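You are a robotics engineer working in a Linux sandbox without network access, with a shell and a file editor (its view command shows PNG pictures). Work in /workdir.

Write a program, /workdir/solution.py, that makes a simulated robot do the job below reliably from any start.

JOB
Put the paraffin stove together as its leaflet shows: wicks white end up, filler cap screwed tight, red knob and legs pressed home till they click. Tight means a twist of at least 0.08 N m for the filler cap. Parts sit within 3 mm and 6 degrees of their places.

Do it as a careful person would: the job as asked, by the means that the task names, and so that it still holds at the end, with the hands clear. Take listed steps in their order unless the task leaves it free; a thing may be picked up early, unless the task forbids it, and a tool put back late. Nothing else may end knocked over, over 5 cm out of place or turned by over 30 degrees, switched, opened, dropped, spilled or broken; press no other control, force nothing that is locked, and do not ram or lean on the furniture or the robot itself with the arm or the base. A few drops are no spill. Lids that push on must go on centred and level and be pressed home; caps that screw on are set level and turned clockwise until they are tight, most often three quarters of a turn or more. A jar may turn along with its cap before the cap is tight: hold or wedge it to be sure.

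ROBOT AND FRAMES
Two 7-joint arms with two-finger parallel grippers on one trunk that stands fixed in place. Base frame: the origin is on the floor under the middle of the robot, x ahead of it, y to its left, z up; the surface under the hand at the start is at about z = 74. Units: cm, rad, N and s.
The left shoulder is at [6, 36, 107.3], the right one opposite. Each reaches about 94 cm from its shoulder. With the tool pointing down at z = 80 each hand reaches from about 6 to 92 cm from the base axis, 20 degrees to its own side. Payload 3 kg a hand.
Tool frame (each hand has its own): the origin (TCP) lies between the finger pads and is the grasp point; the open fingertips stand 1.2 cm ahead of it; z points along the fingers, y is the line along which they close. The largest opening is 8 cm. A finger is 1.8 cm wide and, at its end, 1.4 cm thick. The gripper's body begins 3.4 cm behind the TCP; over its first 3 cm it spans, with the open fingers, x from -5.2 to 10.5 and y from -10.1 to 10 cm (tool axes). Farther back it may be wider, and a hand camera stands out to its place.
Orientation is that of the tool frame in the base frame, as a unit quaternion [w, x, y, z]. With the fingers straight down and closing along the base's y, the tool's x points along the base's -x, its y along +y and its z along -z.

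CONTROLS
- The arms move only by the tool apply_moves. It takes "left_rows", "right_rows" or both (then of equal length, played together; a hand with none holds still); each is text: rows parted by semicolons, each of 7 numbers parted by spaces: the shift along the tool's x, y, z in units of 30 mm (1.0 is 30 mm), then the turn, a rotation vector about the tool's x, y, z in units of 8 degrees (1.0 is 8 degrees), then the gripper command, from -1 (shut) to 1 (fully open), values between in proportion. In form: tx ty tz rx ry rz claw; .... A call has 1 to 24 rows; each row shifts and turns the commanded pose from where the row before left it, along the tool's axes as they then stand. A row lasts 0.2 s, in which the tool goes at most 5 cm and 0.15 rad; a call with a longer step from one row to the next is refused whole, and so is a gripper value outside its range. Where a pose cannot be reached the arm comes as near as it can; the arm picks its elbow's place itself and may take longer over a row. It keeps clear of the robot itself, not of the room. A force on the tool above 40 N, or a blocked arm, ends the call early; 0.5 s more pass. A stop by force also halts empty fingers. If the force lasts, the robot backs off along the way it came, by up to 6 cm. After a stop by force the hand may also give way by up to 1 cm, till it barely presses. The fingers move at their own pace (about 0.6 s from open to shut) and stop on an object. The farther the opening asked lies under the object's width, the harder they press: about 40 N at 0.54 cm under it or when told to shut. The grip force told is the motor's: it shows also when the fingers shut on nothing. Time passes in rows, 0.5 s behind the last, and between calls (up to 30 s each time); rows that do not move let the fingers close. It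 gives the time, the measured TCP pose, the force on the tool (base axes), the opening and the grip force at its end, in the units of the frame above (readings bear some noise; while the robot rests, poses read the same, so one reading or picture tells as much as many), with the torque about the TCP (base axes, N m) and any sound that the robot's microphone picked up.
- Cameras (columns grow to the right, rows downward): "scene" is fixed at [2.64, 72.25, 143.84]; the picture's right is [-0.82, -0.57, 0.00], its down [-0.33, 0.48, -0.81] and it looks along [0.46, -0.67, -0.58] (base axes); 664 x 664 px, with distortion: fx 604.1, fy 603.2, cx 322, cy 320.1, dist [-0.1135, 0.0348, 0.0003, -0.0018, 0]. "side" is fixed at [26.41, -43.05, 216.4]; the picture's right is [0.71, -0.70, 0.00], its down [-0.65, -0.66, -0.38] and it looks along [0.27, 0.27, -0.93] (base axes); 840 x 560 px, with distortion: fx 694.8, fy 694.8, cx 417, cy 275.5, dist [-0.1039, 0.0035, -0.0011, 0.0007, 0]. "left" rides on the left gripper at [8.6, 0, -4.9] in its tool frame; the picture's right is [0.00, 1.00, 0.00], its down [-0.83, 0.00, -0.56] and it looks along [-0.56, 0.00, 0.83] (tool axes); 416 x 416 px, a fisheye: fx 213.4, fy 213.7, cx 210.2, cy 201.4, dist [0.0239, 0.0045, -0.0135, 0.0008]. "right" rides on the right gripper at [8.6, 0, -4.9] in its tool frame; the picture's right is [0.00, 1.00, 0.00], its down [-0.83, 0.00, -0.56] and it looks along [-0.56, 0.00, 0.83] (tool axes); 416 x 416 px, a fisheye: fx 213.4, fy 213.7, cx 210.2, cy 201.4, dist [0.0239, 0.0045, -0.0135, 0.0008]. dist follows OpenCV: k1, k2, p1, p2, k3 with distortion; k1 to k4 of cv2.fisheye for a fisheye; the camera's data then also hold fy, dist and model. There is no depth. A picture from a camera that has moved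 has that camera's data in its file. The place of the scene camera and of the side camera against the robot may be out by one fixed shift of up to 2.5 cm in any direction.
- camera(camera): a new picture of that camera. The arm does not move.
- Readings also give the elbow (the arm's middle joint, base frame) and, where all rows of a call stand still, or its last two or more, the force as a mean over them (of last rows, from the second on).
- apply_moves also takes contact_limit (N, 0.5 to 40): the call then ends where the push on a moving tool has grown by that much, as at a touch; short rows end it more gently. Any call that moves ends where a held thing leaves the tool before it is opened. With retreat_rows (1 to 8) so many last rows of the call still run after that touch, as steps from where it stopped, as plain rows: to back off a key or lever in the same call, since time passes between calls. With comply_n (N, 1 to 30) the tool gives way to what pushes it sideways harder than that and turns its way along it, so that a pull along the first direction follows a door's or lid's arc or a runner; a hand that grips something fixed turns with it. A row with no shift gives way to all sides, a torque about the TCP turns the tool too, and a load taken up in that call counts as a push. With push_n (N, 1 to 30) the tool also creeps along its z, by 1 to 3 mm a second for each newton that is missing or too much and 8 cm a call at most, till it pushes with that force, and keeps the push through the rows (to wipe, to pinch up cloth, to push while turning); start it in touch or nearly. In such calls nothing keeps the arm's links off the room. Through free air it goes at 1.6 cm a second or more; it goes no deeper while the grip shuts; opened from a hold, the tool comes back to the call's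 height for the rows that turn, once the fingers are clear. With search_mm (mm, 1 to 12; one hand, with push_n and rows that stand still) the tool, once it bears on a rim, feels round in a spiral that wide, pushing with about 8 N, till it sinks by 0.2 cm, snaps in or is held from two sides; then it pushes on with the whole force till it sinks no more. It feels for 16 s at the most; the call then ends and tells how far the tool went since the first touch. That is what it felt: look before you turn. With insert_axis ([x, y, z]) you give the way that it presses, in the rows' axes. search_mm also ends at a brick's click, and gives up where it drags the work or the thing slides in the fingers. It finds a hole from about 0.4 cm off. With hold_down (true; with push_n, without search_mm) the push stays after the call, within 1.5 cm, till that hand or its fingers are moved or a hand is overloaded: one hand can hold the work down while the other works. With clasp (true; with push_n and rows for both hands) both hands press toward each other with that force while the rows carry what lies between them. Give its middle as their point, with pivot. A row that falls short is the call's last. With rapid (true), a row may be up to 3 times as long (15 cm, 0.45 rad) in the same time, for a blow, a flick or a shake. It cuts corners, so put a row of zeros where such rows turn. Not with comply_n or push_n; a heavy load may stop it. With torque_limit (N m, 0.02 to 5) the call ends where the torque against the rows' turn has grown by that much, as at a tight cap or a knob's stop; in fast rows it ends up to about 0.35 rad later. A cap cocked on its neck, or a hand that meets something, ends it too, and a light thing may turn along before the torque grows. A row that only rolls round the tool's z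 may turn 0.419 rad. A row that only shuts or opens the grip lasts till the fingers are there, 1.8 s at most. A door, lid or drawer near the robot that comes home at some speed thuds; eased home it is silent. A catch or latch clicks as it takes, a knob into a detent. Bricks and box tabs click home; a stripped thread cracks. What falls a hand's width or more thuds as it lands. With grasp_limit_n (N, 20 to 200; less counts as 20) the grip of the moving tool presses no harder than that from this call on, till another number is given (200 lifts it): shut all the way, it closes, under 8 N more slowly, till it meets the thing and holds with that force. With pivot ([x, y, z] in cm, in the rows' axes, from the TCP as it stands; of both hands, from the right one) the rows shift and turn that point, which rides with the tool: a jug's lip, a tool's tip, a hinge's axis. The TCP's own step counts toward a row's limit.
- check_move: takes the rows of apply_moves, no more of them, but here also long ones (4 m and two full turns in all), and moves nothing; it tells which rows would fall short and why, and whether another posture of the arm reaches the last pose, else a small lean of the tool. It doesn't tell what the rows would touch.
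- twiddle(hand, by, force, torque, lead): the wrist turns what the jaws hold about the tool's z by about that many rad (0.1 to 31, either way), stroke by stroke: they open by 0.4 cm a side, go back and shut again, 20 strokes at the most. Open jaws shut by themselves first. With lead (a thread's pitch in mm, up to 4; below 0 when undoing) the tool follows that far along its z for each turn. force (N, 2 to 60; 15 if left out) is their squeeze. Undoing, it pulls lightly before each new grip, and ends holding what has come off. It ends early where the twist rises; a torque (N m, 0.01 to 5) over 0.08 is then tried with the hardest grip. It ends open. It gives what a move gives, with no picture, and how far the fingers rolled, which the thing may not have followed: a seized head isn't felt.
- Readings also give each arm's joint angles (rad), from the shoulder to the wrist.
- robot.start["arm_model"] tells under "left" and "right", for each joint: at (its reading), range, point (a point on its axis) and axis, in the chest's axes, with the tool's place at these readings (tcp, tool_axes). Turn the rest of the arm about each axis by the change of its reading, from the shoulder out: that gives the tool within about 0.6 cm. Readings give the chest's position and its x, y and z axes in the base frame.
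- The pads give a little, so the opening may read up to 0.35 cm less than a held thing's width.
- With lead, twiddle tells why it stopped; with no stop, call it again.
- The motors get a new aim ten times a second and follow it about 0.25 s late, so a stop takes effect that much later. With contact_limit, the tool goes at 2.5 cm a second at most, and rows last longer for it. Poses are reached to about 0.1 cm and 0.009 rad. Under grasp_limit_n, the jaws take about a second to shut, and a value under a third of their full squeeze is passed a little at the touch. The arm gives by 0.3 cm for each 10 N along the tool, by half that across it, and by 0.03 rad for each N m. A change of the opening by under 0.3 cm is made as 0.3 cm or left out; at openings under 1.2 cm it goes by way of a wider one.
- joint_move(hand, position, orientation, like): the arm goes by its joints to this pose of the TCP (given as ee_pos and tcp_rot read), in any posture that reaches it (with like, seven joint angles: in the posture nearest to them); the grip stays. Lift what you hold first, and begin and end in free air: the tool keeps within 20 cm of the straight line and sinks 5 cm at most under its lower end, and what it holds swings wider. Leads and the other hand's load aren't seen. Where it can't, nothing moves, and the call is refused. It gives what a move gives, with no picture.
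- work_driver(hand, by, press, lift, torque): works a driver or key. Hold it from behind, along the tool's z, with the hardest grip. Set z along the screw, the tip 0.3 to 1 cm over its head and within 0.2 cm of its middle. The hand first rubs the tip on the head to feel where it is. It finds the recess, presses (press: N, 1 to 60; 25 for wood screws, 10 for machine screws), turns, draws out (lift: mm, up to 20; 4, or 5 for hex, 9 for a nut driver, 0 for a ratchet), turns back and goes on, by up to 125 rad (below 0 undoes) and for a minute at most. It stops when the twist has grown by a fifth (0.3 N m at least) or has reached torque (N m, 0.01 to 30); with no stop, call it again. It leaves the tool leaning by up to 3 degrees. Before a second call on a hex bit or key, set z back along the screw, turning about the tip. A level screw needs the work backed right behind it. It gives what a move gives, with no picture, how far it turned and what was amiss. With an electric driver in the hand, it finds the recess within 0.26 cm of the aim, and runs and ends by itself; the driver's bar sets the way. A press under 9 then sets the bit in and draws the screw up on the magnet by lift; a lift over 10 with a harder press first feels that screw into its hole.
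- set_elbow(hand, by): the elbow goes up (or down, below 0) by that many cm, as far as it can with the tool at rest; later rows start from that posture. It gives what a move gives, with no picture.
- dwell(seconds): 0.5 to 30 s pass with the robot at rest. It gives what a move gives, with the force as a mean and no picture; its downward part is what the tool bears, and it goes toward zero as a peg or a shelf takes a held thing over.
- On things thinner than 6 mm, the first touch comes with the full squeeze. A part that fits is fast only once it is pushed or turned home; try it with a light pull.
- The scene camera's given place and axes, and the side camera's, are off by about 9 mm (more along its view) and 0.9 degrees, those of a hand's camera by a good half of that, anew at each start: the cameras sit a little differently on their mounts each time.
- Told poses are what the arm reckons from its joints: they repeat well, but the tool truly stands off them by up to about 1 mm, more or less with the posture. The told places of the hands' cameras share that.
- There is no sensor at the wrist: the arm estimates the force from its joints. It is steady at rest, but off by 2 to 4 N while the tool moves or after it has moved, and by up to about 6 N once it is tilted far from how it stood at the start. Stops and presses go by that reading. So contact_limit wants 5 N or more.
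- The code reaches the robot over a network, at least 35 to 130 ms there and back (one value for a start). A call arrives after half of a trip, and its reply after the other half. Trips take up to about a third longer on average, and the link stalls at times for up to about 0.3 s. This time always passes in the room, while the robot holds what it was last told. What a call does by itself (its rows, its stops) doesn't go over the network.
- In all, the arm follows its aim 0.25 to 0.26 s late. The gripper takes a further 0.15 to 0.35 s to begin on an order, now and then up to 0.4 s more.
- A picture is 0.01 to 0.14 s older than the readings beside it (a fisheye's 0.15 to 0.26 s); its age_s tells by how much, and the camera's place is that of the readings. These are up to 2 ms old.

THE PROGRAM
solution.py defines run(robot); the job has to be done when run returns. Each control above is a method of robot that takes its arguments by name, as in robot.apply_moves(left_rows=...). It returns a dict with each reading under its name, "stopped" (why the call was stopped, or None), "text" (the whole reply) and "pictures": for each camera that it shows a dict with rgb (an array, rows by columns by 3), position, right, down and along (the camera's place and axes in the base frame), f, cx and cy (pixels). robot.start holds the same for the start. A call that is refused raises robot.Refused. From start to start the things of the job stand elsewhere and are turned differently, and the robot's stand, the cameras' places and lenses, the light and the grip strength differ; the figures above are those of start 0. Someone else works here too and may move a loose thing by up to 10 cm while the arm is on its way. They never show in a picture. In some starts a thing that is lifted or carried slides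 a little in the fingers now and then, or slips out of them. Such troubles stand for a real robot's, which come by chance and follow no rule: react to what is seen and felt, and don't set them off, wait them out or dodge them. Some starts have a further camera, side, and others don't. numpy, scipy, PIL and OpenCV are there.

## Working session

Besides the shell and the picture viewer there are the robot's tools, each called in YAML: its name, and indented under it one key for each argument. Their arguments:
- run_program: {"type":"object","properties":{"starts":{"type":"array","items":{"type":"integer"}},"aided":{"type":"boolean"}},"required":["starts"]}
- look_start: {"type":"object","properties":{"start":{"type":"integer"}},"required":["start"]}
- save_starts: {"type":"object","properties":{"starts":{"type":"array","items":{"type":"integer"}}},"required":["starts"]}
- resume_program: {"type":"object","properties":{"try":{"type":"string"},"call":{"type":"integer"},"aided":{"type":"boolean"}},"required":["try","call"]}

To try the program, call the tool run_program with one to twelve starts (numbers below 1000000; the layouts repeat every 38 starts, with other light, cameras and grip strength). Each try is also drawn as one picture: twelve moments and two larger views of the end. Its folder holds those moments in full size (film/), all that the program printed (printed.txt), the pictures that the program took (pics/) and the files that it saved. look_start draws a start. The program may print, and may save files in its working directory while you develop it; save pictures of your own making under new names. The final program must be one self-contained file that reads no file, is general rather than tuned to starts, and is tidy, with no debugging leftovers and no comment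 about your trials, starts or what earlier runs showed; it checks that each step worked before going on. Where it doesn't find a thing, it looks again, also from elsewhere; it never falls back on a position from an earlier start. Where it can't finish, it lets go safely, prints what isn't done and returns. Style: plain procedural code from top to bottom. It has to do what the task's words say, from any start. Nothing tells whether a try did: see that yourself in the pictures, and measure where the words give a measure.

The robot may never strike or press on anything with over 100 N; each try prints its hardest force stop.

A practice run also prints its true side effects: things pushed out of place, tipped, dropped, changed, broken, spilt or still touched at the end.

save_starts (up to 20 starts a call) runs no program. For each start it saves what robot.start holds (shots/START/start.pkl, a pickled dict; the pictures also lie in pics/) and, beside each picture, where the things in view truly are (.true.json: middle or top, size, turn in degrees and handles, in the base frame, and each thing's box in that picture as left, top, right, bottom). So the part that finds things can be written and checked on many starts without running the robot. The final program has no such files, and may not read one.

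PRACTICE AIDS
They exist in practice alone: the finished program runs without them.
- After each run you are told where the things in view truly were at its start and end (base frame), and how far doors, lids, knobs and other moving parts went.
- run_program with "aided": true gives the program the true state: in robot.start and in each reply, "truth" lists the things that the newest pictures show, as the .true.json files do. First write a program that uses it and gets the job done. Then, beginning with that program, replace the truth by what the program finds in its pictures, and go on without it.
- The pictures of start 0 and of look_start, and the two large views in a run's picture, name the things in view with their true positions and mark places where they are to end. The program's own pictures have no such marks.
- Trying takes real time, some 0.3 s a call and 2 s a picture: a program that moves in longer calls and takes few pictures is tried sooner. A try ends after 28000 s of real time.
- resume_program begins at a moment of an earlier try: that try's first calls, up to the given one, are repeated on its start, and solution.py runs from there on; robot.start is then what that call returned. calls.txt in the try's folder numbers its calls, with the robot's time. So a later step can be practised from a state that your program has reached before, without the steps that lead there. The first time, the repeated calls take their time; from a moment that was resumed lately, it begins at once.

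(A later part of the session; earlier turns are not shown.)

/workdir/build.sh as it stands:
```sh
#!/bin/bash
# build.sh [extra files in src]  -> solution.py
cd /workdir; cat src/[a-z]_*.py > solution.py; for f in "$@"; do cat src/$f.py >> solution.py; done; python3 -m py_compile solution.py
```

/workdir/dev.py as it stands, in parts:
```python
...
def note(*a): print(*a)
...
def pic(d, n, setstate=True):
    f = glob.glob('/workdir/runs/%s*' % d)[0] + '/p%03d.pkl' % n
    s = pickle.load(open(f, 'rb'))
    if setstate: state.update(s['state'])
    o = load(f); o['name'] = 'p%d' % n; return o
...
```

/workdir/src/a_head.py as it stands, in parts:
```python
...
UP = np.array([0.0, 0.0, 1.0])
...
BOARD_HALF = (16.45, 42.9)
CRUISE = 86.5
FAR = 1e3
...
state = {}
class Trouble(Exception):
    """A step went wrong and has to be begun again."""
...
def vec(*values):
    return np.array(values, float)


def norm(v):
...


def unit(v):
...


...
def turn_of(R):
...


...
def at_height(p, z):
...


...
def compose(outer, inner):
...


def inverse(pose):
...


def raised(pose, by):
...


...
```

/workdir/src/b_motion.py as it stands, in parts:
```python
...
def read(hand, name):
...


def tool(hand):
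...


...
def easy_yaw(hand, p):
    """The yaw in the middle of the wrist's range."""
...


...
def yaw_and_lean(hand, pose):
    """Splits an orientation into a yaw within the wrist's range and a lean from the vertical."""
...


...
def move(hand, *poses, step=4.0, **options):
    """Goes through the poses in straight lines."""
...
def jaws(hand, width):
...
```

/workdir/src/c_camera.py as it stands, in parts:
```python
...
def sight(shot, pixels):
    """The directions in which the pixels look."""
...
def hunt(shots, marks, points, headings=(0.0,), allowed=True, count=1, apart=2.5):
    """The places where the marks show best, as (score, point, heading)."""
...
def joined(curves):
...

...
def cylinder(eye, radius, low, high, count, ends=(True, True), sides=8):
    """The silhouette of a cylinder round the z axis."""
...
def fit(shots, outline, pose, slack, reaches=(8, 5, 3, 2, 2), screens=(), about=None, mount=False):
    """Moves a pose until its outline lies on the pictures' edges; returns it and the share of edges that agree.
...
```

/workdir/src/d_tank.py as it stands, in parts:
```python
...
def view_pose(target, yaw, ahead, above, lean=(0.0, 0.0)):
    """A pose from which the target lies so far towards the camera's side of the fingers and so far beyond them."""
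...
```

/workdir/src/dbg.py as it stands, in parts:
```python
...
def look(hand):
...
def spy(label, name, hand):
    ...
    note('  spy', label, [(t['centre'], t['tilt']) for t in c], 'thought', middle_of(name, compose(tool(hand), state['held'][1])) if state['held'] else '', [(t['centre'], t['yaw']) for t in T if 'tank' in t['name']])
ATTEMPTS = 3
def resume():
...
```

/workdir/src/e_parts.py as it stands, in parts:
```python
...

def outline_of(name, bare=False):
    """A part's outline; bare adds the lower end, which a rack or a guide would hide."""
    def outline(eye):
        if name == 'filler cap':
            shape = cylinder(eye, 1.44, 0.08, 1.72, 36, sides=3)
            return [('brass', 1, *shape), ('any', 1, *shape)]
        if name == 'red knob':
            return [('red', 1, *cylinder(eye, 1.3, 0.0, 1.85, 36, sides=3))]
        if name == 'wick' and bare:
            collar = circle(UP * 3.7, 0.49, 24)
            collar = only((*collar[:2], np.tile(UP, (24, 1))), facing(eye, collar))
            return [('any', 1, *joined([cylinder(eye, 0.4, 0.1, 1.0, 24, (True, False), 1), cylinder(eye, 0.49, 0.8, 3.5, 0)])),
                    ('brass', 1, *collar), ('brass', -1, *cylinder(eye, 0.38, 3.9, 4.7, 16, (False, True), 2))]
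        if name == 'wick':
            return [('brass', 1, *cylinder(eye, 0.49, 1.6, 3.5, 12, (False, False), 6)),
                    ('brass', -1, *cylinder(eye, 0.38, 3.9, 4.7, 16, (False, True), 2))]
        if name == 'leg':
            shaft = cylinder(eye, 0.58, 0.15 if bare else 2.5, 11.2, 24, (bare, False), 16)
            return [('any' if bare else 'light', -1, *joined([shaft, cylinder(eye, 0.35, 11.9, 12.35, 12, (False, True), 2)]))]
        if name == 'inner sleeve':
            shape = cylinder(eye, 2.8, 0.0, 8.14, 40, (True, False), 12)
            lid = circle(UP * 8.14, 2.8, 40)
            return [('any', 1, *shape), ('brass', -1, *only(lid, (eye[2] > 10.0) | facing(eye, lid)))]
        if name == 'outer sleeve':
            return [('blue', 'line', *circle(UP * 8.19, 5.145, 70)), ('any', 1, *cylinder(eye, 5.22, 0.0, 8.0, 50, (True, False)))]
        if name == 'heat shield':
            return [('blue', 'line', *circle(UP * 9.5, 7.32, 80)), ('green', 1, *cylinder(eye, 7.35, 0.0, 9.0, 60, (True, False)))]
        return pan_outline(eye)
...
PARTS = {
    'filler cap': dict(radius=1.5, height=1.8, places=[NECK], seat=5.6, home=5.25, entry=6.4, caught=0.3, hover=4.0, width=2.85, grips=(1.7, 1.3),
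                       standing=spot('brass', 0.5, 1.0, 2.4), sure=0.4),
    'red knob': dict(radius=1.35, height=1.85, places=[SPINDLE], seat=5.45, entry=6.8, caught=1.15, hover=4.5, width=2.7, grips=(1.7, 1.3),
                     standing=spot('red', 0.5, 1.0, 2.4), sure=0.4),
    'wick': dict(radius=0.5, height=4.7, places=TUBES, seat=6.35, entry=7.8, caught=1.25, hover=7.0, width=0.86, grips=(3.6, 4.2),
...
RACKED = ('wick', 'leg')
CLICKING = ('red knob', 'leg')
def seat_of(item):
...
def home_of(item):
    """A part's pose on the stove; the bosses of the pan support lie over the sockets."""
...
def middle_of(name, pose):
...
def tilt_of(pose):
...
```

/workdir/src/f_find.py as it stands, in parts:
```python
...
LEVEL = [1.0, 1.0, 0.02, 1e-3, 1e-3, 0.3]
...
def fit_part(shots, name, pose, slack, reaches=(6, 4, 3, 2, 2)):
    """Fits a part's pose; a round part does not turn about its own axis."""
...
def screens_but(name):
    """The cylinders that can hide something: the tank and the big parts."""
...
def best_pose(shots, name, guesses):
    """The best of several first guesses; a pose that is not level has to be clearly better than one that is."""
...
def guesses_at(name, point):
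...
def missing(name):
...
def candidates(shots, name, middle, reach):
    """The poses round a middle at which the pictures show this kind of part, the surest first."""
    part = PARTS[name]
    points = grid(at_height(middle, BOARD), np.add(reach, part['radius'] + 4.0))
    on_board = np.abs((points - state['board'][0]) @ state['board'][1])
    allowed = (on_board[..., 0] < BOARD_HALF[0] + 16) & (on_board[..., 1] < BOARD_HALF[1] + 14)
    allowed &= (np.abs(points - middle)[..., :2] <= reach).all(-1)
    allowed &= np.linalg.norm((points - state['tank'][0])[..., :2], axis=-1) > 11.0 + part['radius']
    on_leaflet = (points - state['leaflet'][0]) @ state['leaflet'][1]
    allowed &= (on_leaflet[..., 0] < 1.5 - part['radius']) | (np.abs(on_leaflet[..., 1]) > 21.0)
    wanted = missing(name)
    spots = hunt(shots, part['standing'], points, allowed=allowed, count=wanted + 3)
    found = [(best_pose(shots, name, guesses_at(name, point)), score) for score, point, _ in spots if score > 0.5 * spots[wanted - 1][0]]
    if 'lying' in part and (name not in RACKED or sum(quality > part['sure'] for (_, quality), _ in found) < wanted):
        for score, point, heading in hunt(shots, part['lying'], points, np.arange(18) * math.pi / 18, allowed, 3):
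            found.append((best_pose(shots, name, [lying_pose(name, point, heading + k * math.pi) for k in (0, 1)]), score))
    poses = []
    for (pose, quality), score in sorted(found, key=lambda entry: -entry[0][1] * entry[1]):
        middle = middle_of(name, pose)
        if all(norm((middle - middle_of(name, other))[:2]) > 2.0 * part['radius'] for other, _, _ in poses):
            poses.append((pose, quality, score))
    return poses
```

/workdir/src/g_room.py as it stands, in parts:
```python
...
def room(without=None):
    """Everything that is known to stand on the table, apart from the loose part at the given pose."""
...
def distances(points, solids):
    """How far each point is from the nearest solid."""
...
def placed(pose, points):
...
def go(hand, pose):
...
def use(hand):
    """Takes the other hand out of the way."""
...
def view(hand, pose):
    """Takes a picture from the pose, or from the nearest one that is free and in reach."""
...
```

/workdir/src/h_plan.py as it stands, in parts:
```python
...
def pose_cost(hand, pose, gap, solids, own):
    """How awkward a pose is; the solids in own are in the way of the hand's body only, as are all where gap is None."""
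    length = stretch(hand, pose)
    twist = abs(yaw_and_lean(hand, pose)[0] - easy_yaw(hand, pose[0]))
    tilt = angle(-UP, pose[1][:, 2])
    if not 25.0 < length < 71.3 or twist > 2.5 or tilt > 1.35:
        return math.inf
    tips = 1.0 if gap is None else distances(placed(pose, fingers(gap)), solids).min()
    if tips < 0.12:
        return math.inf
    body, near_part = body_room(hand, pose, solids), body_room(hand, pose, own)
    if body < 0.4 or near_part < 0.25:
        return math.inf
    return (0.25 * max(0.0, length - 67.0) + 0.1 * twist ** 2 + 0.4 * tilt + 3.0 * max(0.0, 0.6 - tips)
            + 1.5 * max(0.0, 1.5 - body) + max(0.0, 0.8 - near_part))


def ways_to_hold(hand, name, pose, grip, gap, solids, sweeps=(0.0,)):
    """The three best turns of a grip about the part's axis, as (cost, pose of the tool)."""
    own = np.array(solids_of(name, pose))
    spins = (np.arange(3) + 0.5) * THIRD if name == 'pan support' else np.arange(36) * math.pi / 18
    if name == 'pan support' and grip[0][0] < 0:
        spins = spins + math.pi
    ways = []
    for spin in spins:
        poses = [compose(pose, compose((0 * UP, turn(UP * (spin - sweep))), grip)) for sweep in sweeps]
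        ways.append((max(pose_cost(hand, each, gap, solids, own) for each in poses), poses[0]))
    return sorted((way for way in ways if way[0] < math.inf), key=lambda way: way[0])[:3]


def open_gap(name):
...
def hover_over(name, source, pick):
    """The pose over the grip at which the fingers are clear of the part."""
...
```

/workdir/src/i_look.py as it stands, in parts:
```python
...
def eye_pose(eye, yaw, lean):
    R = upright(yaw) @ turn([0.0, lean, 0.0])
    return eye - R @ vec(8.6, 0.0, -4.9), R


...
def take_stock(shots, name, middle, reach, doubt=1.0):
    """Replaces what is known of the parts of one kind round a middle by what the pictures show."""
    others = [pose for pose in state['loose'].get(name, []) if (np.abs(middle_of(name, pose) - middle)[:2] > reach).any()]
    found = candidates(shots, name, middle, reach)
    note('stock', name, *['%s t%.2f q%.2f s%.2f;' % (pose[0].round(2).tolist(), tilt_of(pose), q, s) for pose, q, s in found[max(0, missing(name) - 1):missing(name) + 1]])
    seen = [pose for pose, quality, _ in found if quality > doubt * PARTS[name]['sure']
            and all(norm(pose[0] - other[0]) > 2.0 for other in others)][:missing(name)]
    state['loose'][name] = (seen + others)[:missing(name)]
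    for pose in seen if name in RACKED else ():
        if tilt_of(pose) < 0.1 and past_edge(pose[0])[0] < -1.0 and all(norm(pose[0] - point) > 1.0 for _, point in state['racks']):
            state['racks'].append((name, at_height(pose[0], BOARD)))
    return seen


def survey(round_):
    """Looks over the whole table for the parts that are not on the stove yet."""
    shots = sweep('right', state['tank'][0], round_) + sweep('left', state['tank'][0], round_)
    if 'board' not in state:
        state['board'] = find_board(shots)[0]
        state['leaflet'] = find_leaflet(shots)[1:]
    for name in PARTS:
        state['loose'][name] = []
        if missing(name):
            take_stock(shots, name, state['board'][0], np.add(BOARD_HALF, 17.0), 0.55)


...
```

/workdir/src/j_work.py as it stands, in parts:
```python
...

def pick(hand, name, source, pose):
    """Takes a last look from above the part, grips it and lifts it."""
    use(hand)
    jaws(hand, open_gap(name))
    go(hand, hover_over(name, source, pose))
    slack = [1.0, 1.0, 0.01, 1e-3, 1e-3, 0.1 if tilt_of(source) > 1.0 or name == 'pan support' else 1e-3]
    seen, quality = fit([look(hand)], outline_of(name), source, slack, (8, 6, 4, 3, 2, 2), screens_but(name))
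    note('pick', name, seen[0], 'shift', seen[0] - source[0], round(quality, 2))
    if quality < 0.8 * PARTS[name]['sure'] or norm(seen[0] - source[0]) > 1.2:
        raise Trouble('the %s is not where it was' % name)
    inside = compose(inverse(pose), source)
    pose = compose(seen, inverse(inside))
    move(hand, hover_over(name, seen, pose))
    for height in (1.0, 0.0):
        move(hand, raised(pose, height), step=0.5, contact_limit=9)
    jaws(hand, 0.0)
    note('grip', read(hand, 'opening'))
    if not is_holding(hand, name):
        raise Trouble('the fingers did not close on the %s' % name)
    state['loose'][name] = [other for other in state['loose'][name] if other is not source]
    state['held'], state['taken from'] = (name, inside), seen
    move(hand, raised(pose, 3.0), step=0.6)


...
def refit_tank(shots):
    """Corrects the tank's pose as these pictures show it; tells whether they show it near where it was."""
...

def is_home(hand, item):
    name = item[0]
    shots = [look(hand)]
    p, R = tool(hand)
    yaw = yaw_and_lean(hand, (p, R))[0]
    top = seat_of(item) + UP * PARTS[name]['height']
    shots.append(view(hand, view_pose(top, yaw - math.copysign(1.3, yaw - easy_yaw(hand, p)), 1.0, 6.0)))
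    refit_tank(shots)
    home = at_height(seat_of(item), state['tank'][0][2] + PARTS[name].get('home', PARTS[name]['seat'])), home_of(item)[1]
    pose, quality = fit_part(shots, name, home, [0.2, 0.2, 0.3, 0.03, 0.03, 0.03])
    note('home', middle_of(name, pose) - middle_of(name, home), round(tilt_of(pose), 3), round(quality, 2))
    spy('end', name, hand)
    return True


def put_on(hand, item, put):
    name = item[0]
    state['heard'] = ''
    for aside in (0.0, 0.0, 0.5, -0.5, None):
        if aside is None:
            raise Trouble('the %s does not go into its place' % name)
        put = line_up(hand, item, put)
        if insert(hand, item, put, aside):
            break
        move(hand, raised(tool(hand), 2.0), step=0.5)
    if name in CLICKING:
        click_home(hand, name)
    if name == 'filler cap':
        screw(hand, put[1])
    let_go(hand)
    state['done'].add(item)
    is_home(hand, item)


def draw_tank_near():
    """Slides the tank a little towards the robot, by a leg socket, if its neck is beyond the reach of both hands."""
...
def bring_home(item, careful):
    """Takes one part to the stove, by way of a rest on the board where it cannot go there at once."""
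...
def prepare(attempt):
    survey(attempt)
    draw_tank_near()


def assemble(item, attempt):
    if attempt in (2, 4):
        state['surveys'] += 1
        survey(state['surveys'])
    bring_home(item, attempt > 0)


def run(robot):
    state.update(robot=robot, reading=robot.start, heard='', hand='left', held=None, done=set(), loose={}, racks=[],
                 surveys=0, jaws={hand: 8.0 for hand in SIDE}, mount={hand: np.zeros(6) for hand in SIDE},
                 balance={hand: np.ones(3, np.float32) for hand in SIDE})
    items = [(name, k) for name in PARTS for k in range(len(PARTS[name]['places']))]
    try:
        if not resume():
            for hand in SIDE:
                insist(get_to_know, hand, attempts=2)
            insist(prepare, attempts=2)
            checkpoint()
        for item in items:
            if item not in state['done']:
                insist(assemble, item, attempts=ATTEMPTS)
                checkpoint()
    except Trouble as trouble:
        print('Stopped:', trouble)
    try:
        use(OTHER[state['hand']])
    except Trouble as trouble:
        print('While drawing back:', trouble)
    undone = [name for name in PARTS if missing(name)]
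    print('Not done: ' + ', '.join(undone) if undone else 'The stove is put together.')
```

```bash
cd /workdir && python3 - <<'E'
import re
def sub(f,a,b,cnt=1):
    s=open(f).read(); assert s.count(a)>=1,(f,a); open(f,'w').write(s.replace(a,b) if cnt==0 else s.replace(a,b,cnt))
sub('src/a_head.py','CRUISE = 86.5','CRUISE = 88.5\nLENS = np.array([8.6, 0.0, -4.9])')
sub('src/i_look.py','return eye - R @ vec(8.6, 0.0, -4.9), R','return eye - R @ LENS, R')
sub('src/e_parts.py',"('brass', 1, *collar), ('brass', -1, *cylinder(eye, 0.38, 3.9, 4.7, 16, (False, True), 2))]","('brass', 1, *collar), ('brass', -1, *wick_tip(eye))]")
sub('src/e_parts.py',"""            return [('brass', 1, *cylinder(eye, 0.49, 1.6, 3.5, 12, (False, False), 6)),
                    ('brass', -1, *cylinder(eye, 0.38, 3.9, 4.7, 16, (False, True), 2))]""","""            return [('brass', 1, *cylinder(eye, 0.49, 1.6, 3.5, 12, (False, False), 6)), ('brass', -1, *wick_tip(eye))]""")
sub('src/e_parts.py',"def outline_of(name","""def wick_tip(eye):
    return joined([cylinder(eye, 0.38, 3.9, 4.4, 0, sides=2), cylinder(eye, 0.36, 4.4, 4.55, 16, (False, True), 1)])


def outline_of(name""")
# earlier poses as candidates, more candidates
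sub('src/f_find.py',"""    spots = hunt(shots, part['standing'], points, allowed=allowed, count=wanted + 3)
    found = [(best_pose(shots, name, guesses_at(name, point)), score) for score, point, _ in spots if score > 0.5 * spots[wanted - 1][0]]
""","""    spots = hunt(shots, part['standing'], points, allowed=allowed, count=wanted + 3 + 5 * (name in RACKED))
    usual = spots[wanted - 1][0]
    found = [(best_pose(shots, name, guesses_at(name, point)), score) for score, point, _ in spots if score > 0.5 * usual]
    for pose in state['loose'].get(name, []):
        if (np.abs(middle_of(name, pose) - middle)[:2] <= reach).all():
            found.append((fit_part(shots, name, pose, LEVEL), 0.7 * usual))
""")
sub('src/i_look.py',"""        state['loose'][name] = []
        if missing(name):
            take_stock(shots, name, state['board'][0], np.add(BOARD_HALF, 17.0), 0.55)
""","""        if missing(name):
            take_stock(shots, name, state['board'][0], np.add(BOARD_HALF, 17.0), 0.9 if name in RACKED else 0.55)
""")
sub('src/i_look.py',"state['loose'].get(name, [])","state['loose'][name]")
sub('src/f_find.py',"state['loose'].get(name, [])","state['loose'][name]")
sub('src/j_work.py',"done=set(), loose={}, racks=[],\n                 surveys=0,","done=set(), racks=[], tried=[],\n                 surveys=0, loose={name: [] for name in PARTS},")
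# plans: near-shoulder cost, tried grips
sub('src/h_plan.py',"return (0.25 * max(0.0, length - 67.0) + 0.1","return (0.25 * max(0.0, length - 67.0) + 0.1 * max(0.0, 32.0 - length) + 0.1")
sub('src/h_plan.py',"""        ways.append((max(pose_cost(hand, each, gap, solids, own) for each in poses), poses[0]))
""","""        ways.append((max(pose_cost(hand, each, gap, solids, own) for each in poses) + tried_before(poses[0]), poses[0]))
""")
sub('src/h_plan.py',"def ways_to_hold(","""def tried_before(pose):
    \"\"\"A cost for poses like those that have led to trouble with this part.\"\"\"
    return sum(max(0.0, 1.5 - 2.0 * norm(turn_of(R.T @ pose[1]))) for p, R in state['tried'] if norm(p - pose[0]) < 2.0)


def ways_to_hold(""")
sub('src/j_work.py',"""def pick(hand, name, source, pose):
    \"\"\"Takes a last look from above the part, grips it and lifts it.\"\"\"
    use(hand)
    jaws(hand, open_gap(name))
    go(hand, hover_over(name, source, pose))
    slack = [1.0, 1.0, 0.01, 1e-3, 1e-3, 0.1 if tilt_of(source) > 1.0 or name == 'pan support' else 1e-3]
    seen, quality = fit([look(hand)], outline_of(name), source, slack, (8, 6, 4, 3, 2, 2), screens_but(name))
    note('pick', name, seen[0], 'shift', seen[0] - source[0], round(quality, 2))
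    if quality < 0.8 * PARTS[name]['sure'] or norm(seen[0] - source[0]) > 1.2:
        raise Trouble('the %s is not where it was' % name)
    inside = compose(inverse(pose), source)
    pose = compose(seen, inverse(inside))
    move(hand, hover_over(name, seen, pose))
""","""def last_look(hand, name, source, over):
    \"\"\"Makes sure that the part is still there and corrects its place across the line of sight.\"\"\"
    middle, solids = middle_of(name, source), room(source)
    poses = [over] + [view_pose(over[0], easy_yaw(hand, middle) + yaw, 0.0, 2.0) for yaw in (0, -0.8, 0.8, -1.6, 1.6, -2.4, 2.4)]
    free = [pose for pose in poses if distances(np.linspace(placed(pose, LENS), middle, 40)[:-3], solids).min() > 0.4]
    if free and free[0] is not over:
        shot = view(hand, free[0])
    else:
        go(hand, over)
        shot = look(hand)
    seen, quality = fit([shot], outline_of(name), source, [1.0, 1.0, 0.01, 1e-3, 1e-3, 1e-3], (8, 6, 4, 3, 2, 2), screens_but(name))
    note('pick', name, seen[0], 'shift', seen[0] - source[0], round(quality, 2))
    if quality < 0.8 * PARTS[name]['sure'] or norm(seen[0] - source[0]) > 0.9:
        raise Trouble('the %s is not where it was' % name)
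    across = unit(np.cross(UP, middle - shot['eye']))
    return source[0] + across * ((seen[0] - source[0]) @ across), source[1]


def pick(hand, name, source, pose):
    inside = compose(inverse(pose), source)
    use(hand)
    jaws(hand, open_gap(name))
    seen = last_look(hand, name, source, hover_over(name, source, pose))
    pose = compose(seen, inverse(inside))
    state['tried'].append(pose)
    if norm(tool(hand)[0] - hover_over(name, seen, pose)[0]) > 1.0:
        go(hand, hover_over(name, seen, pose))
    move(hand, hover_over(name, seen, pose))
""")
sub('src/j_work.py',"""    bring_home(item, attempt > 0)
""","""    bring_home(item, attempt > 0)
    state['tried'] = []
""")
sub('src/j_work.py',"""    survey(attempt)
    draw_tank_near()""","""    survey(attempt)
    if any(len(state['loose'][name]) < missing(name) for name in PARTS):
        survey(attempt + 1)
    draw_tank_near()""")
E
grep -n "tried" src/*.py | head; cat > /tmp/a.py <<'E'
exec(open('/workdir/dev.py').read())
import re
# single view bias of the wick outline
E=[]
for d in sorted(glob.glob('/workdir/runs/02[01]_*')):
    run=d.split('/')[-1]
    for l in open(d+'/log.txt'):
        m=re.match(r'\s*\d+ p(\d+) pick (wick|leg)',l)
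        if m:
            s=pic(run,int(m.group(1))); name=m.group(2)
            src=min(state['loose'][name],key=lambda p:norm((p[0]-s['tool'][0])[:2]))
            seen,q=fit([s],outline_of(name),src,[1.0, 1.0, 0.01, 1e-3, 1e-3, 1e-3], (8, 6, 4, 3, 2, 2), screens_but(name))
            a=unit(at_height(src[0]-s['eye'],0)); e=seen[0]-src[0]
            if q>.3: E.append((name=='leg',e@a,e@np.cross(UP,a),q))
E=np.array(E)
for k in (0,1):
    v=E[E[:,0]==k,1:]; print(len(v),v.mean(0),v.std(0),v.min(0),v.max(0))
E
python3 /tmp/a.py
```

```text
src/h_plan.py:41:def tried_before(pose):
src/h_plan.py:43:    return sum(max(0.0, 1.5 - 2.0 * norm(turn_of(R.T @ pose[1]))) for p, R in state['tried'] if norm(p - pose[0]) < 2.0)
src/h_plan.py:55:        ways.append((max(pose_cost(hand, each, gap, solids, own) for each in poses) + tried_before(poses[0]), poses[0]))
src/j_work.py:33:    state['tried'].append(pose)
src/j_work.py:338:    state['tried'] = []
src/j_work.py:342:    state.update(robot=robot, reading=robot.start, heard='', hand='left', held=None, done=set(), racks=[], tried=[],
54 [0.168 0.005 0.677] [0.057 0.024 0.105] [-0.135 -0.039  0.387] [0.357 0.063 0.82 ]
20 [0.068 0.003 0.873] [0.178 0.057 0.118] [-0.289 -0.092  0.5  ] [0.43  0.163 1.   ]
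```

```bash
cd /workdir && python3 - <<'E'
def sub(f,a,b,cnt=1):
    s=open(f).read(); assert s.count(a)>=1,(f,a); open(f,'w').write(s.replace(a,b) if cnt==0 else s.replace(a,b,cnt))
sub('src/e_parts.py',"""def wick_tip(eye):
    return joined([cylinder(eye, 0.38, 3.9, 4.4, 0, sides=2), cylinder(eye, 0.36, 4.4, 4.55, 16, (False, True), 1)])


""","")
sub('src/e_parts.py',"*wick_tip(eye))","*cylinder(eye, 0.38, 3.9, 4.7, 16, (False, True), 2))",0)
sub('src/e_parts.py',"(False, False), 6)), ('brass', -1,","(False, False), 6)),\n                    ('brass', -1,")
E
cat > /tmp/a.py <<'E'
exec(open('/workdir/dev.py').read())
import re, collections
# quality at home when present / absent / raised
S=collections.defaultdict(list)
for d in sorted(glob.glob('/workdir/runs/021_*')):
    run=d.split('/')[-1]
    for l in open(d+'/log.txt'):
        m=re.search(r"PLAN \('([a-z ]+)', (\d)\)",l)
        if m: item=(m.group(1),int(m.group(2)))
        m=re.match(r'\s*\d+ p(\d+) home',l)
        if m:
            n=int(m.group(1)); shots=[pic(run,n-1),pic(run,n)]
            name=item[0]
            def q(item,dz):
                home = at_height(seat_of(item), state['tank'][0][2] + PARTS[name].get('home', PARTS[name]['seat'])+dz), home_of(item)[1]
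                pose,qq=fit_part(shots,name,home,[0.2,0.2,0.3,0.03,0.03,0.03]); return qq,pose[0][2]-home[0][2]+dz
            S[name,'there'].append(q(item,0)); S[name,'up.7'].append(q(item,.7)); S[name,'up1.4'].append(q(item,1.4))
            if item[1]+1<len(PARTS[name]['places']): S[name,'absent'].append(q((name,item[1]+1),0))
for k,v in S.items(): v=np.array(v); print(k,len(v),'q',v[:,0].min().round(2),np.median(v[:,0]).round(2),v[:,0].max().round(2),'dz',v[:,1].min().round(2),v[:,1].max().round(2))
E
python3 /tmp/a.py
```

```text
('filler cap', 'there') 4 q 0.67 0.8 0.89 dz -0.14 -0.03
('filler cap', 'up.7') 4 q 0.33 0.49 0.9 dz -0.13 0.62
('filler cap', 'up1.4') 4 q 0.24 0.28 0.32 dz 1.47 1.64
('red knob', 'there') 4 q 0.79 0.83 0.89 dz 0.19 0.27
('red knob', 'up.7') 4 q 0.79 0.83 0.92 dz 0.21 0.28
('red knob', 'up1.4') 4 q 0.19 0.2 0.6 dz 0.52 1.58
('wick', 'there') 30 q 0.41 0.64 0.81 dz -0.03 0.24
('wick', 'up.7') 30 q 0.25 0.53 0.79 dz 0.01 0.91
('wick', 'up1.4') 30 q 0.11 0.25 0.48 dz 1.05 1.76
('wick', 'absent') 27 q 0.08 0.16 0.35 dz -0.51 0.26
('inner sleeve', 'there') 3 q 0.66 0.68 0.7 dz 0.01 0.07
('inner sleeve', 'up.7') 3 q 0.67 0.68 0.68 dz 0.02 0.09
('inner sleeve', 'up1.4') 3 q 0.27 0.29 0.36 dz 1.3 1.38
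('outer sleeve', 'there') 3 q 0.75 0.75 0.82 dz 0.01 0.02
('outer sleeve', 'up.7') 3 q 0.74 0.75 0.82 dz 0.01 0.04
('outer sleeve', 'up1.4') 3 q 0.24 0.27 0.34 dz 1.22 1.56
('heat shield', 'there') 3 q 0.61 0.64 0.71 dz -0.05 -0.03
('heat shield', 'up.7') 3 q 0.36 0.43 0.6 dz 0.04 0.48
('heat shield', 'up1.4') 3 q 0.25 0.28 0.33 dz 1.09 1.32
('leg', 'there') 9 q 0.54 0.74 0.93 dz -0.2 0.18
('leg', 'up.7') 9 q 0.45 0.61 0.64 dz 0.23 0.71
('leg', 'up1.4') 9 q 0.34 0.51 0.6 dz 1.3 1.62
('leg', 'absent') 6 q 0.07 0.1 0.23 dz -0.12 0.0
('pan support', 'there') 3 q 0.64 0.68 0.7 dz -0.03 0.04
('pan support', 'up.7') 3 q 0.64 0.68 0.7 dz -0.03 0.04
('pan support', 'up1.4') 3 q 0.15 0.16 0.16 dz 1.17 1.26
```

```bash
cd /workdir && python3 - <<'E'
def sub(f,a,b,cnt=1):
    s=open(f).read(); assert s.count(a)>=1,(f,a); open(f,'w').write(s.replace(a,b) if cnt==0 else s.replace(a,b,cnt))
s=open('src/j_work.py').read()
a=s.index('def is_home('); b=s.index('def put_on(')
s=s[:a]+'''def check_home(hand, item):
    """Looks at a part that has been let go; one that is not in its place counts as loose again."""
    name, part = item[0], PARTS[item[0]]
    yaw, easy = yaw_and_lean(hand, tool(hand))[0], easy_yaw(hand, tool(hand)[0])
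    shots = [look(hand)]
    for by in (1.3, 2.4):
        shots.append(view(hand, view_pose(seat_of(item) + UP * part['height'], yaw - math.copysign(by, yaw - easy), 1.0, 6.0)))
        refit_tank(shots)
        home = raised(home_of(item), part.get('home', part['seat']) - part['seat'])
        fits = [fit_part(shots, name, raised(home, z), [0.2, 0.2, 0.3, 0.03, 0.03, 0.03]) for z in (0.0, 0.7, 1.4)]
        pose, quality = max(fits, key=lambda result: result[1] - 0.1 * norm(result[0][0] - home[0]))
        off = middle_of(name, pose) - middle_of(name, home)
        note('home', off, round(tilt_of(pose), 3), round(quality, 2))
        spy('end', name, hand)
        if name in CLICKING or quality > 0.85 * part['sure'] and np.abs(off).max() < 0.4 and tilt_of(pose) < 0.08:
            return
    state['done'].remove(item)
    state['loose'][name] += [pose] * (quality > 0.85 * part['sure'])
    raise Trouble('the %s does not sit in its place' % name)


'''+s[b:]
s=s.replace("    is_home(hand, item)","    check_home(hand, item)")
open('src/j_work.py','w').write(s)
sub('src/e_parts.py',"seat=5.45, entry","seat=5.45, home=5.6, entry")
sub('src/dbg.py','ATTEMPTS = 3','ATTEMPTS = 4')
E
./build.sh dbg
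```

```text
(no output)
```

run_program:
  starts: [0,2,5,9,32]
  aided: true

```text
start 0: the program ran to its end; ended at 351 s after 159 calls; force stops 0; side effects: none; picture: runs/022_start0/film.png
truly, at the start (base frame, cm): stove tank middle [68.9, 7.3, 79.1], turned -3.0 degrees; wick middle [46.1, -14.4, 77.5], turned -93.0 degrees; wick middle [45.9, -18.4, 77.5], turned -93.0 degrees; wick middle [45.7, -22.4, 77.5], turned -93.0 degrees; wick middle [45.5, -26.4, 77.5], turned -93.0 degrees; wick middle [51.1, -14.6, 77.5], turned -93.0 degrees; wick middle [50.9, -18.6, 77.5], turned -93.0 degrees; wick middle [50.7, -22.6, 77.5], turned -93.0 degrees; heat shield middle [60.5, -33.1, 80.0], turned -178.0 degrees; wick middle [50.5, -26.6, 77.5], turned -93.0 degrees; inner flame sleeve middle [79.2, -31.7, 76.8], turned -96.0 degrees; outer flame sleeve middle [68.5, -16.5, 79.3], turned -93.0 degrees; pan support middle [69.6, 34.3, 76.6], turned -21.0 degrees; stove leg middle [48.9, 36.5, 81.5], turned -93.0 degrees; stove leg middle [48.7, 31.0, 81.5], turned -93.0 degrees; filler cap middle [43.4, 36.3, 75.6], turned 132.0 degrees
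truly, at the end (base frame, cm): stove tank middle [68.9, 7.3, 79.1], turned -3.0 degrees; wick middle [46.1, -14.4, 77.5], turned -93.0 degrees; wick middle [45.9, -18.4, 77.5], turned -93.0 degrees; wick middle [45.7, -22.4, 77.5], turned -93.0 degrees; wick middle [45.5, -26.4, 77.5], turned -93.0 degrees; wick middle [51.1, -14.6, 77.5], turned -93.0 degrees; wick middle [50.9, -18.6, 77.5], turned -93.0 degrees; wick middle [50.7, -22.6, 77.5], turned -93.0 degrees; heat shield middle [60.5, -33.1, 80.0], turned -178.0 degrees; wick middle [50.5, -26.6, 77.5], turned -93.0 degrees; inner flame sleeve middle [79.2, -31.7, 76.8], turned -96.0 degrees; outer flame sleeve middle [68.5, -16.5, 79.3], turned -93.0 degrees; pan support middle [69.6, 34.3, 76.6], turned -21.0 degrees; stove leg middle [48.9, 36.5, 81.5], turned -93.0 degrees; stove leg middle [48.7, 31.0, 81.5], turned -93.0 degrees; filler cap middle [46.2, 11.8, 76.1], turned -120.0 degrees
Trying again: the left hand did not get to its place
Trying again: the left hand did not get to its place
Trying again: the left hand did not get to its place
Trying again: stopped in row 8 (left hand): the held thing left the tool; the commanded pose is now the measured one
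Stopped: too many tries have failed
Not done: filler cap, red knob, wick, inner sleeve, outer sleeve, heat shield, leg, pan support

start 2: the program ran to its end; ended at 1224 s after 612 calls; force stops 0; side effects: none; picture: runs/022_start2/film.png
truly, at the start (base frame, cm): stove tank middle [60.4, 6.3, 79.1], turned -90.0 degrees; wick middle [51.5, -11.3, 77.5], turned -90.0 degrees; wick middle [51.6, -15.3, 77.5], turned -90.0 degrees; wick middle [51.6, -19.3, 77.5], turned -90.0 degrees; wick middle [51.6, -23.3, 77.5], turned -90.0 degrees; wick middle [56.5, -11.3, 77.5], turned -90.0 degrees; wick middle [56.6, -15.3, 77.5], turned -90.0 degrees; wick middle [56.6, -19.3, 77.5], turned -90.0 degrees; heat shield middle [75.7, -33.7, 79.8], turned -55.0 degrees; wick middle [56.6, -23.3, 77.5], turned -90.0 degrees; inner flame sleeve middle [53.2, -41.9, 76.8], turned -174.0 degrees; outer flame sleeve middle [80.4, -3.1, 79.3], turned -9.0 degrees; pan support middle [66.0, 46.0, 76.6], turned -80.0 degrees; stove leg middle [51.7, 39.7, 81.5], turned -90.0 degrees; stove leg middle [51.7, 34.2, 81.5], turned -90.0 degrees; filler cap middle [53.9, 25.4, 76.1], turned -70.0 degrees
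truly, at the end (base frame, cm): stove tank middle [60.5, 6.2, 79.1], turned -90.0 degrees; wick middle [64.0, 4.8, 83.9], turned -84.0 degrees; wick middle [61.9, 9.9, 83.9], turned -66.0 degrees; wick middle [56.9, 7.7, 83.9], turned -61.0 degrees; wick middle [59.0, 2.6, 83.9], turned -7.0 degrees; wick middle [62.0, 2.7, 83.9], turned -81.0 degrees; wick middle [64.1, 7.7, 83.9], turned -78.0 degrees; wick middle [58.9, 9.8, 83.9], turned -115.0 degrees; heat shield middle [60.4, 6.2, 86.3], turned -25.0 degrees; wick middle [56.9, 4.7, 83.9], turned -69.0 degrees; inner flame sleeve middle [60.4, 6.2, 85.9], turned 170.0 degrees; outer flame sleeve middle [60.5, 6.2, 85.7], turned -30.0 degrees; pan support middle [60.5, 6.2, 92.9], turned -90.0 degrees; stove leg middle [65.0, 14.2, 86.7], turned -151.0 degrees; stove leg middle [65.1, -1.7, 86.7], turned -109.0 degrees; filler cap middle [54.0, -1.6, 81.4], turned -117.0 degrees
Trying again: the left hand did not get to its place
Trying again: the left hand did not get to its place
The stove is put together.

start 5: the program ran to its end; ended at 797 s after 342 calls; force stops 0; side effects: none; picture: runs/022_start5/film.png
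truly, at the start (base frame, cm): stove tank middle [69.4, -0.6, 79.1], turned 176.0 degrees; wick middle [46.7, -17.0, 77.5], turned -95.0 degrees; wick middle [46.3, -21.0, 77.5], turned -95.0 degrees; wick middle [46.0, -25.0, 77.5], turned -95.0 degrees; wick middle [45.6, -29.0, 77.5], turned -95.0 degrees; wick middle [51.7, -17.5, 77.5], turned -95.0 degrees; wick middle [51.3, -21.5, 77.5], turned -95.0 degrees; wick middle [50.9, -25.5, 77.5], turned -95.0 degrees; heat shield middle [64.3, -42.2, 80.0], turned 22.0 degrees; wick middle [50.6, -29.5, 77.5], turned -95.0 degrees; inner flame sleeve middle [49.7, -36.2, 79.5], turned -113.0 degrees; outer flame sleeve middle [64.0, -23.0, 79.3], turned 22.0 degrees; pan support middle [76.1, 30.6, 76.6], turned 52.0 degrees; stove leg middle [52.0, 33.7, 81.5], turned -95.0 degrees; stove leg middle [51.5, 28.2, 81.5], turned -95.0 degrees; filler cap middle [53.1, 24.0, 76.1], turned -85.0 degrees
truly, at the end (base frame, cm): stove tank middle [69.4, -0.6, 79.1], turned 176.0 degrees; wick middle [64.3, 7.8, 80.9], turned -3.0 degrees; wick middle [46.3, -21.0, 77.5], turned -95.0 degrees; wick middle [46.0, -25.0, 77.5], turned -95.0 degrees; wick middle [45.6, -29.0, 77.5], turned -95.0 degrees; wick middle [65.7, -1.8, 83.9], turned -69.0 degrees; wick middle [67.9, 0.6, 83.3], turned -58.0 degrees; wick middle [50.9, -25.5, 77.5], turned -95.0 degrees; heat shield middle [64.3, -42.2, 80.0], turned 22.0 degrees; wick middle [50.6, -29.5, 77.5], turned -95.0 degrees; inner flame sleeve middle [49.7, -36.2, 79.5], turned -113.0 degrees; outer flame sleeve middle [64.0, -23.0, 79.3], turned 22.0 degrees; pan support middle [76.1, 30.6, 76.6], turned 52.0 degrees; stove leg middle [52.0, 33.7, 81.5], turned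 -95.0 degrees; stove leg middle [51.5, 28.2, 81.5], turned -95.0 degrees; filler cap middle [62.0, 6.5, 81.4], turned -75.0 degrees
Trying again: the right hand did not get to its place
Trying again: the right hand did not get to its place
Trying again: the right hand did not get to its place
While putting a part back: the right hand did not get to its place
While letting go: the right hand did not get to its place
Trying again: the right hand did not get to its place
Trying again: the right hand did not get to its place
While putting a part back: the right hand did not get to its place
While letting go: the right hand did not get to its place
Stopped: too many tries have failed
Not done: wick, inner sleeve, outer sleeve, heat shield, leg, pan support

start 9: the program ran to its end; ended at 1011 s after 537 calls; force stops 0; side effects: none; picture: runs/022_start9/film.png
truly, at the start (base frame, cm): stove tank middle [67.5, 12.5, 79.1], turned -92.0 degrees; wick middle [57.9, -4.7, 77.5], turned -92.0 degrees; wick middle [57.8, -8.7, 77.5], turned -92.0 degrees; wick middle [57.6, -12.7, 77.5], turned -92.0 degrees; wick middle [57.5, -16.7, 77.5], turned -92.0 degrees; wick middle [62.9, -4.9, 77.5], turned -92.0 degrees; wick middle [62.8, -8.9, 77.5], turned -92.0 degrees; wick middle [62.6, -12.9, 77.5], turned -92.0 degrees; heat shield middle [82.5, -22.9, 80.0], turned 68.0 degrees; wick middle [62.5, -16.9, 77.5], turned -92.0 degrees; inner flame sleeve middle [64.4, -37.2, 76.8], turned -6.0 degrees; outer flame sleeve middle [80.4, -6.5, 79.3], turned -92.0 degrees; pan support middle [85.5, 40.8, 76.6], turned -30.0 degrees; stove leg middle [60.2, 46.3, 81.5], turned -92.0 degrees; stove leg middle [60.0, 40.8, 81.5], turned -92.0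 degrees; filler cap middle [58.1, 29.4, 76.1], turned -107.0 degrees
truly, at the end (base frame, cm): stove tank middle [67.5, 12.5, 79.1], turned -92.0 degrees; wick middle [71.1, 10.8, 83.9], turned -116.0 degrees; wick middle [69.2, 16.0, 83.9], turned -74.0 degrees; wick middle [64.0, 14.1, 83.9], turned -95.0 degrees; wick middle [65.9, 8.9, 83.9], turned -17.0 degrees; wick middle [68.9, 8.8, 83.9], turned -117.0 degrees; wick middle [71.2, 13.8, 83.9], turned -52.0 degrees; wick middle [66.2, 16.1, 83.9], turned -52.0 degrees; heat shield middle [67.5, 12.5, 86.3], turned 89.0 degrees; wick middle [63.9, 11.1, 83.9], turned -78.0 degrees; inner flame sleeve middle [67.6, 12.5, 85.9], turned -22.0 degrees; outer flame sleeve middle [67.6, 12.4, 85.7], turned -89.0 degrees; pan support middle [67.5, 12.5, 92.9], turned -92.0 degrees; stove leg middle [72.4, 20.3, 86.7], turned -154.0 degrees; stove leg middle [71.8, 4.3, 86.7], turned -110.0 degrees; filler cap middle [60.7, 4.9, 81.4], turned -147.0 degrees
The stove is put together.

start 32: the program ran to its end; ended at 1159 s after 565 calls; force stops 0; side effects: none; picture: runs/022_start32/film.png
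truly, at the start (base frame, cm): stove tank middle [71.9, -0.7, 79.1], turned -7.0 degrees; wick middle [52.3, -19.6, 77.5], turned -92.0 degrees; wick middle [52.1, -23.6, 77.5], turned -92.0 degrees; wick middle [51.9, -27.6, 77.5], turned -92.0 degrees; wick middle [51.8, -31.6, 77.5], turned -92.0 degrees; wick middle [57.3, -19.8, 77.5], turned -92.0 degrees; wick middle [57.1, -23.8, 77.5], turned -92.0 degrees; wick middle [56.9, -27.8, 77.5], turned -92.0 degrees; heat shield middle [76.1, -42.3, 79.8], turned 30.0 degrees; wick middle [56.8, -31.8, 77.5], turned -92.0 degrees; inner flame sleeve middle [57.1, -40.5, 79.5], turned -112.0 degrees; outer flame sleeve middle [74.7, -21.6, 79.3], turned -92.0 degrees; pan support middle [72.6, 34.1, 76.6], turned 62.0 degrees; stove leg middle [54.9, 31.3, 81.5], turned -92.0 degrees; stove leg middle [54.7, 25.8, 81.5], turned -92.0 degrees; filler cap middle [48.6, 17.6, 75.5], turned -177.0 degrees
truly, at the end (base frame, cm): stove tank middle [71.9, -0.8, 79.1], turned -7.0 degrees; wick middle [73.9, 2.6, 83.9], turned -74.0 degrees; wick middle [68.5, 1.2, 83.9], turned -80.0 degrees; wick middle [70.0, -4.2, 83.9], turned -62.0 degrees; wick middle [75.3, -2.7, 83.9], turned -93.0 degrees; wick middle [75.7, 0.3, 83.9], turned -100.0 degrees; wick middle [70.9, 3.0, 83.9], turned -115.0 degrees; wick middle [68.2, -1.8, 83.9], turned -71.0 degrees; heat shield middle [71.9, -0.8, 86.3], turned 53.0 degrees; inner flame sleeve middle [72.0, -0.7, 85.9], turned -85.0 degrees; outer flame sleeve middle [72.0, -0.8, 85.7], turned -86.0 degrees; pan support middle [71.9, -0.8, 92.9], turned -7.0 degrees; stove leg middle [64.6, 4.8, 86.7], turned -86.0 degrees; stove leg middle [80.4, 2.8, 86.7], turned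 -18.0 degrees; filler cap middle [78.9, -8.3, 81.4], turned -28.0 degrees; stove leg middle [70.8, -9.9, 86.7], turned -137.0 degrees
The stove is put together.
```

```bash
cd /workdir && python3 sm.py 022 16
```

```text
== 022_start0 done 0
  117 p23 rest: PLAN ('rest', array([46.88, 11.62, 75.2 ])) left cost 1.82 src [43.86 36.15 74.44] tilt 0.42 grip [0. 0. 2.5] lean 0.00 yaws -0.20 -1.05 stretch 25.5 39.8
  127 p24 rest: pick filler cap [44.37 36.07 74.44] shift [ 0.51 -0.09 0. ] 0.6
  132 p24 rest: TROUBLE (('filler cap', 0),) the left hand did not get to its place left hand out of reach, approached as far as the arm can: row 2 (row 2: joint 3, 6 at its end (1 is at
  152 p27 rest: PLAN ('rest', array([46.88, 11.62, 75.2 ])) left cost 2.62 src [43.85 36.13 74.45] tilt 0.43 grip [0. 0. 2.5] lean 0.00 yaws 0.31 -1.05 stretch 25.5 39.8
  161 p28 rest: pick filler cap [44.3 36.23 74.45] shift [ 0.45 0.11 -0. ] 0.61
  165 p28 rest: TROUBLE (('filler cap', 0),) the left hand did not get to its place left hand out of reach, approached as far as the arm can: row 2 (row 2: joint 3, 6 at its end (1 is at
  238 p41 rest: PLAN ('rest', array([46.88, 11.62, 75.2 ])) left cost 2.96 src [43.86 36.12 74.45] tilt 0.43 grip [0. 0. 2.5] lean 0.00 yaws -0.41 -1.05 stretch 25.5 39.8
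  248 p42 rest: pick filler cap [44.31 35.94 74.46] shift [ 0.44 -0.18 0. ] 0.65
  255 p42 rest: TROUBLE (('filler cap', 0),) the left hand did not get to its place
  274 p45 rest: PLAN ('rest', array([46.88, 11.62, 75.2 ])) left cost 3.91 src [43.85 36.13 74.48] tilt 0.42 grip [0.24 0. 2.46] lean 0.30 yaws -2.63 -0.87 stretch 26.1 45.8
  343 p50 filler: TROUBLE (('filler cap', 0),) stopped in row 8 (left hand): the held thing left the tool; the commanded pose is now the measured one
== 022_start2 done 17
  279 p28 filler: home [-0. -0.04 -0.11] 0.008 0.83
  293 p31 rest: PLAN ('rest', array([50.66, 23.63, 75.2 ])) left cost 1.78 src [46.61 35.76 74.78] tilt 0.58 grip [0.07 0. 2.14] lean 0.15 yaws -0.13 -1.05 stretch 27.7 40.8
  309 p32 rest: TROUBLE (('red knob', 0),) the left hand did not get to its place
  328 p35 rest: PLAN ('rest', array([50.66, 23.63, 75.2 ])) left cost 2.40 src [46.63 35.75 74.78] tilt 0.59 grip [0.12 0. 2.49] lean 0.15 yaws -2.75 -1.05 stretch 28.0 40.8
  342 p35 rest: TROUBLE (('red knob', 0),) the left hand did not get to its place left hand out of reach, approached as far as the arm can: row 7 (row 7: joint 4, 6 at its end (1 is at t
  417 p48 rest: PLAN ('rest', array([50.66, 23.63, 75.2 ])) left cost 2.34 src [46.63 35.73 74.85] tilt 0.59 grip [0.12 0. 2.49] lean 0.15 yaws 0.51 -1.05 stretch 27.2 40.8
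  849 p101 wick: end -1 0.0 0.133 0.35
  849 p101 wick: end -1 8.6 0.162 0.0
  856 p102 wick: end 1 0.0 0.334 0.0
  856 p102 wick: end 1 8.6 0.281 0.36
  856 p102 inner : PLAN ('inner sleeve', 0) right cost 1.61 src [ 52.67 -37.15 76.82] tilt 1.57 grip [0.4 0. 7.4] lean 1.10 yaws 1.66 2.11 stretch 43.9 65.7
  868 p103 inner : pick inner sleeve [ 52.74 -37.67 76.82] shift [ 0.08 -0.53 0. ] 0.45
  894 p105 inner : spy over [([60.3, 6.3, 88.2], 1)] thought [60.42 6.13 87.84] [([60.4, 6.2, 79.1], -90.0)]
  1016 p123 heat s: home [-0.02 0.26 0. ] 0.01 0.67
== 022_start5 done 3
  125 p23 rest: PLAN ('rest', array([48.6 , 8.96, 75.2 ])) right cost 3.28 src [53. 24.05 75.2 ] tilt 0.00 grip [-0.38 0. 2.4 ] lean 0.50 yaws 1.77 0.70 stretch 63.0 46.7
  333 p32 filler: home [ 0.03 -0.08 -0.04] 0.002 0.8
  348 p36 filler: end -1 0.0 0.044 0.47
  348 p36 filler: end -1 1.85 0.267 0.0
  356 p37 filler: end 1 0.0 0.123 0.0
  356 p37 filler: end 1 1.85 0.206 0.28
  369 p37 rest: PLAN ('rest', array([48.44, 8.83, 75.2 ])) right cost 3.04 src [44.86 24.11 75.33] tilt 1.57 grip [-0.71 0. 2.06] lean 1.10 yaws 3.09 0.70 stretch 59.6 45.6
  497 p47 wick: TROUBLE (('wick', 0),) the right hand did not get to its place right hand out of reach, approached as far as the arm can: row 14 (row 14: joint 1 at its end (1 is at the 
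  598 p56 wick: TROUBLE (('wick', 1),) the right hand did not get to its place right hand out of reach, approached as far as the arm can: row 16 (row 16: joint 1 at its end (1 is at the 
  646 p60 wick: TROUBLE (('wick', 1),) the right hand did not get to its place right hand out of reach, approached as far as the arm can: row 16 (row 16: joint 1 at its end (1 is at the 
  737 p74 wick: TROUBLE (('wick', 1),) the right hand did not get to its place right hand out of reach, approached as far as the arm can: row 15 (row 15: joint 1 at its end (1 is at the 
  787 p78 wick: TROUBLE (('wick', 1),) the right hand did not get to its place right hand out of reach, approached as far as the arm can: row 15 (row 15: joint 1 at its end (1 is at the 
== 022_start9 done 17
  271 p28 filler: home [-0.01 -0.03 -0.14] 0.011 0.8
  651 p80 wick: end -1 0.0 0.098 0.38
  651 p80 wick: end -1 8.6 0.211 0.0
  658 p81 wick: end 1 0.0 0.328 0.0
  658 p81 wick: end 1 8.6 0.419 0.38
  658 p81 inner : PLAN ('inner sleeve', 0) right cost 1.73 src [ 64.83 -32.5 76.82] tilt 1.57 grip [0.4 0. 7.4] lean 1.10 yaws 1.47 2.58 stretch 51.1 65.9
  670 p82 inner : pick inner sleeve [ 64.75 -33.04 76.82] shift [-0.08 -0.55 -0. ] 0.55
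  694 p84 inner : spy over [([67.3, 12.6, 88.1], 1)] thought [67.41 12.49 87.73] [([67.5, 12.5, 79.1], -92.0)]
== 022_start32 done 17
  122 p23 rest: PLAN ('rest', array([52.78, 4.91, 75.2 ])) left cost 1.45 src [49.05 17.57 74.74] tilt 0.54 grip [0. 0. 2.15] lean 0.00 yaws -2.83 -0.87 stretch 33.3 48.3
  343 p32 filler: home [-0.04 0.07 -0.1 ] 0.006 0.76
  540 p53 wick: spy over [([71.0, 3.0, 85.9], 0)] thought [70.76 2.89 85.92] [([71.9, -0.8, 79.1], -7.0)]
  896 p100 heat s: pick heat shield [ 75.52 -42.16 75.38] shift [-0.06 0.02 -0. ] 0.31
```

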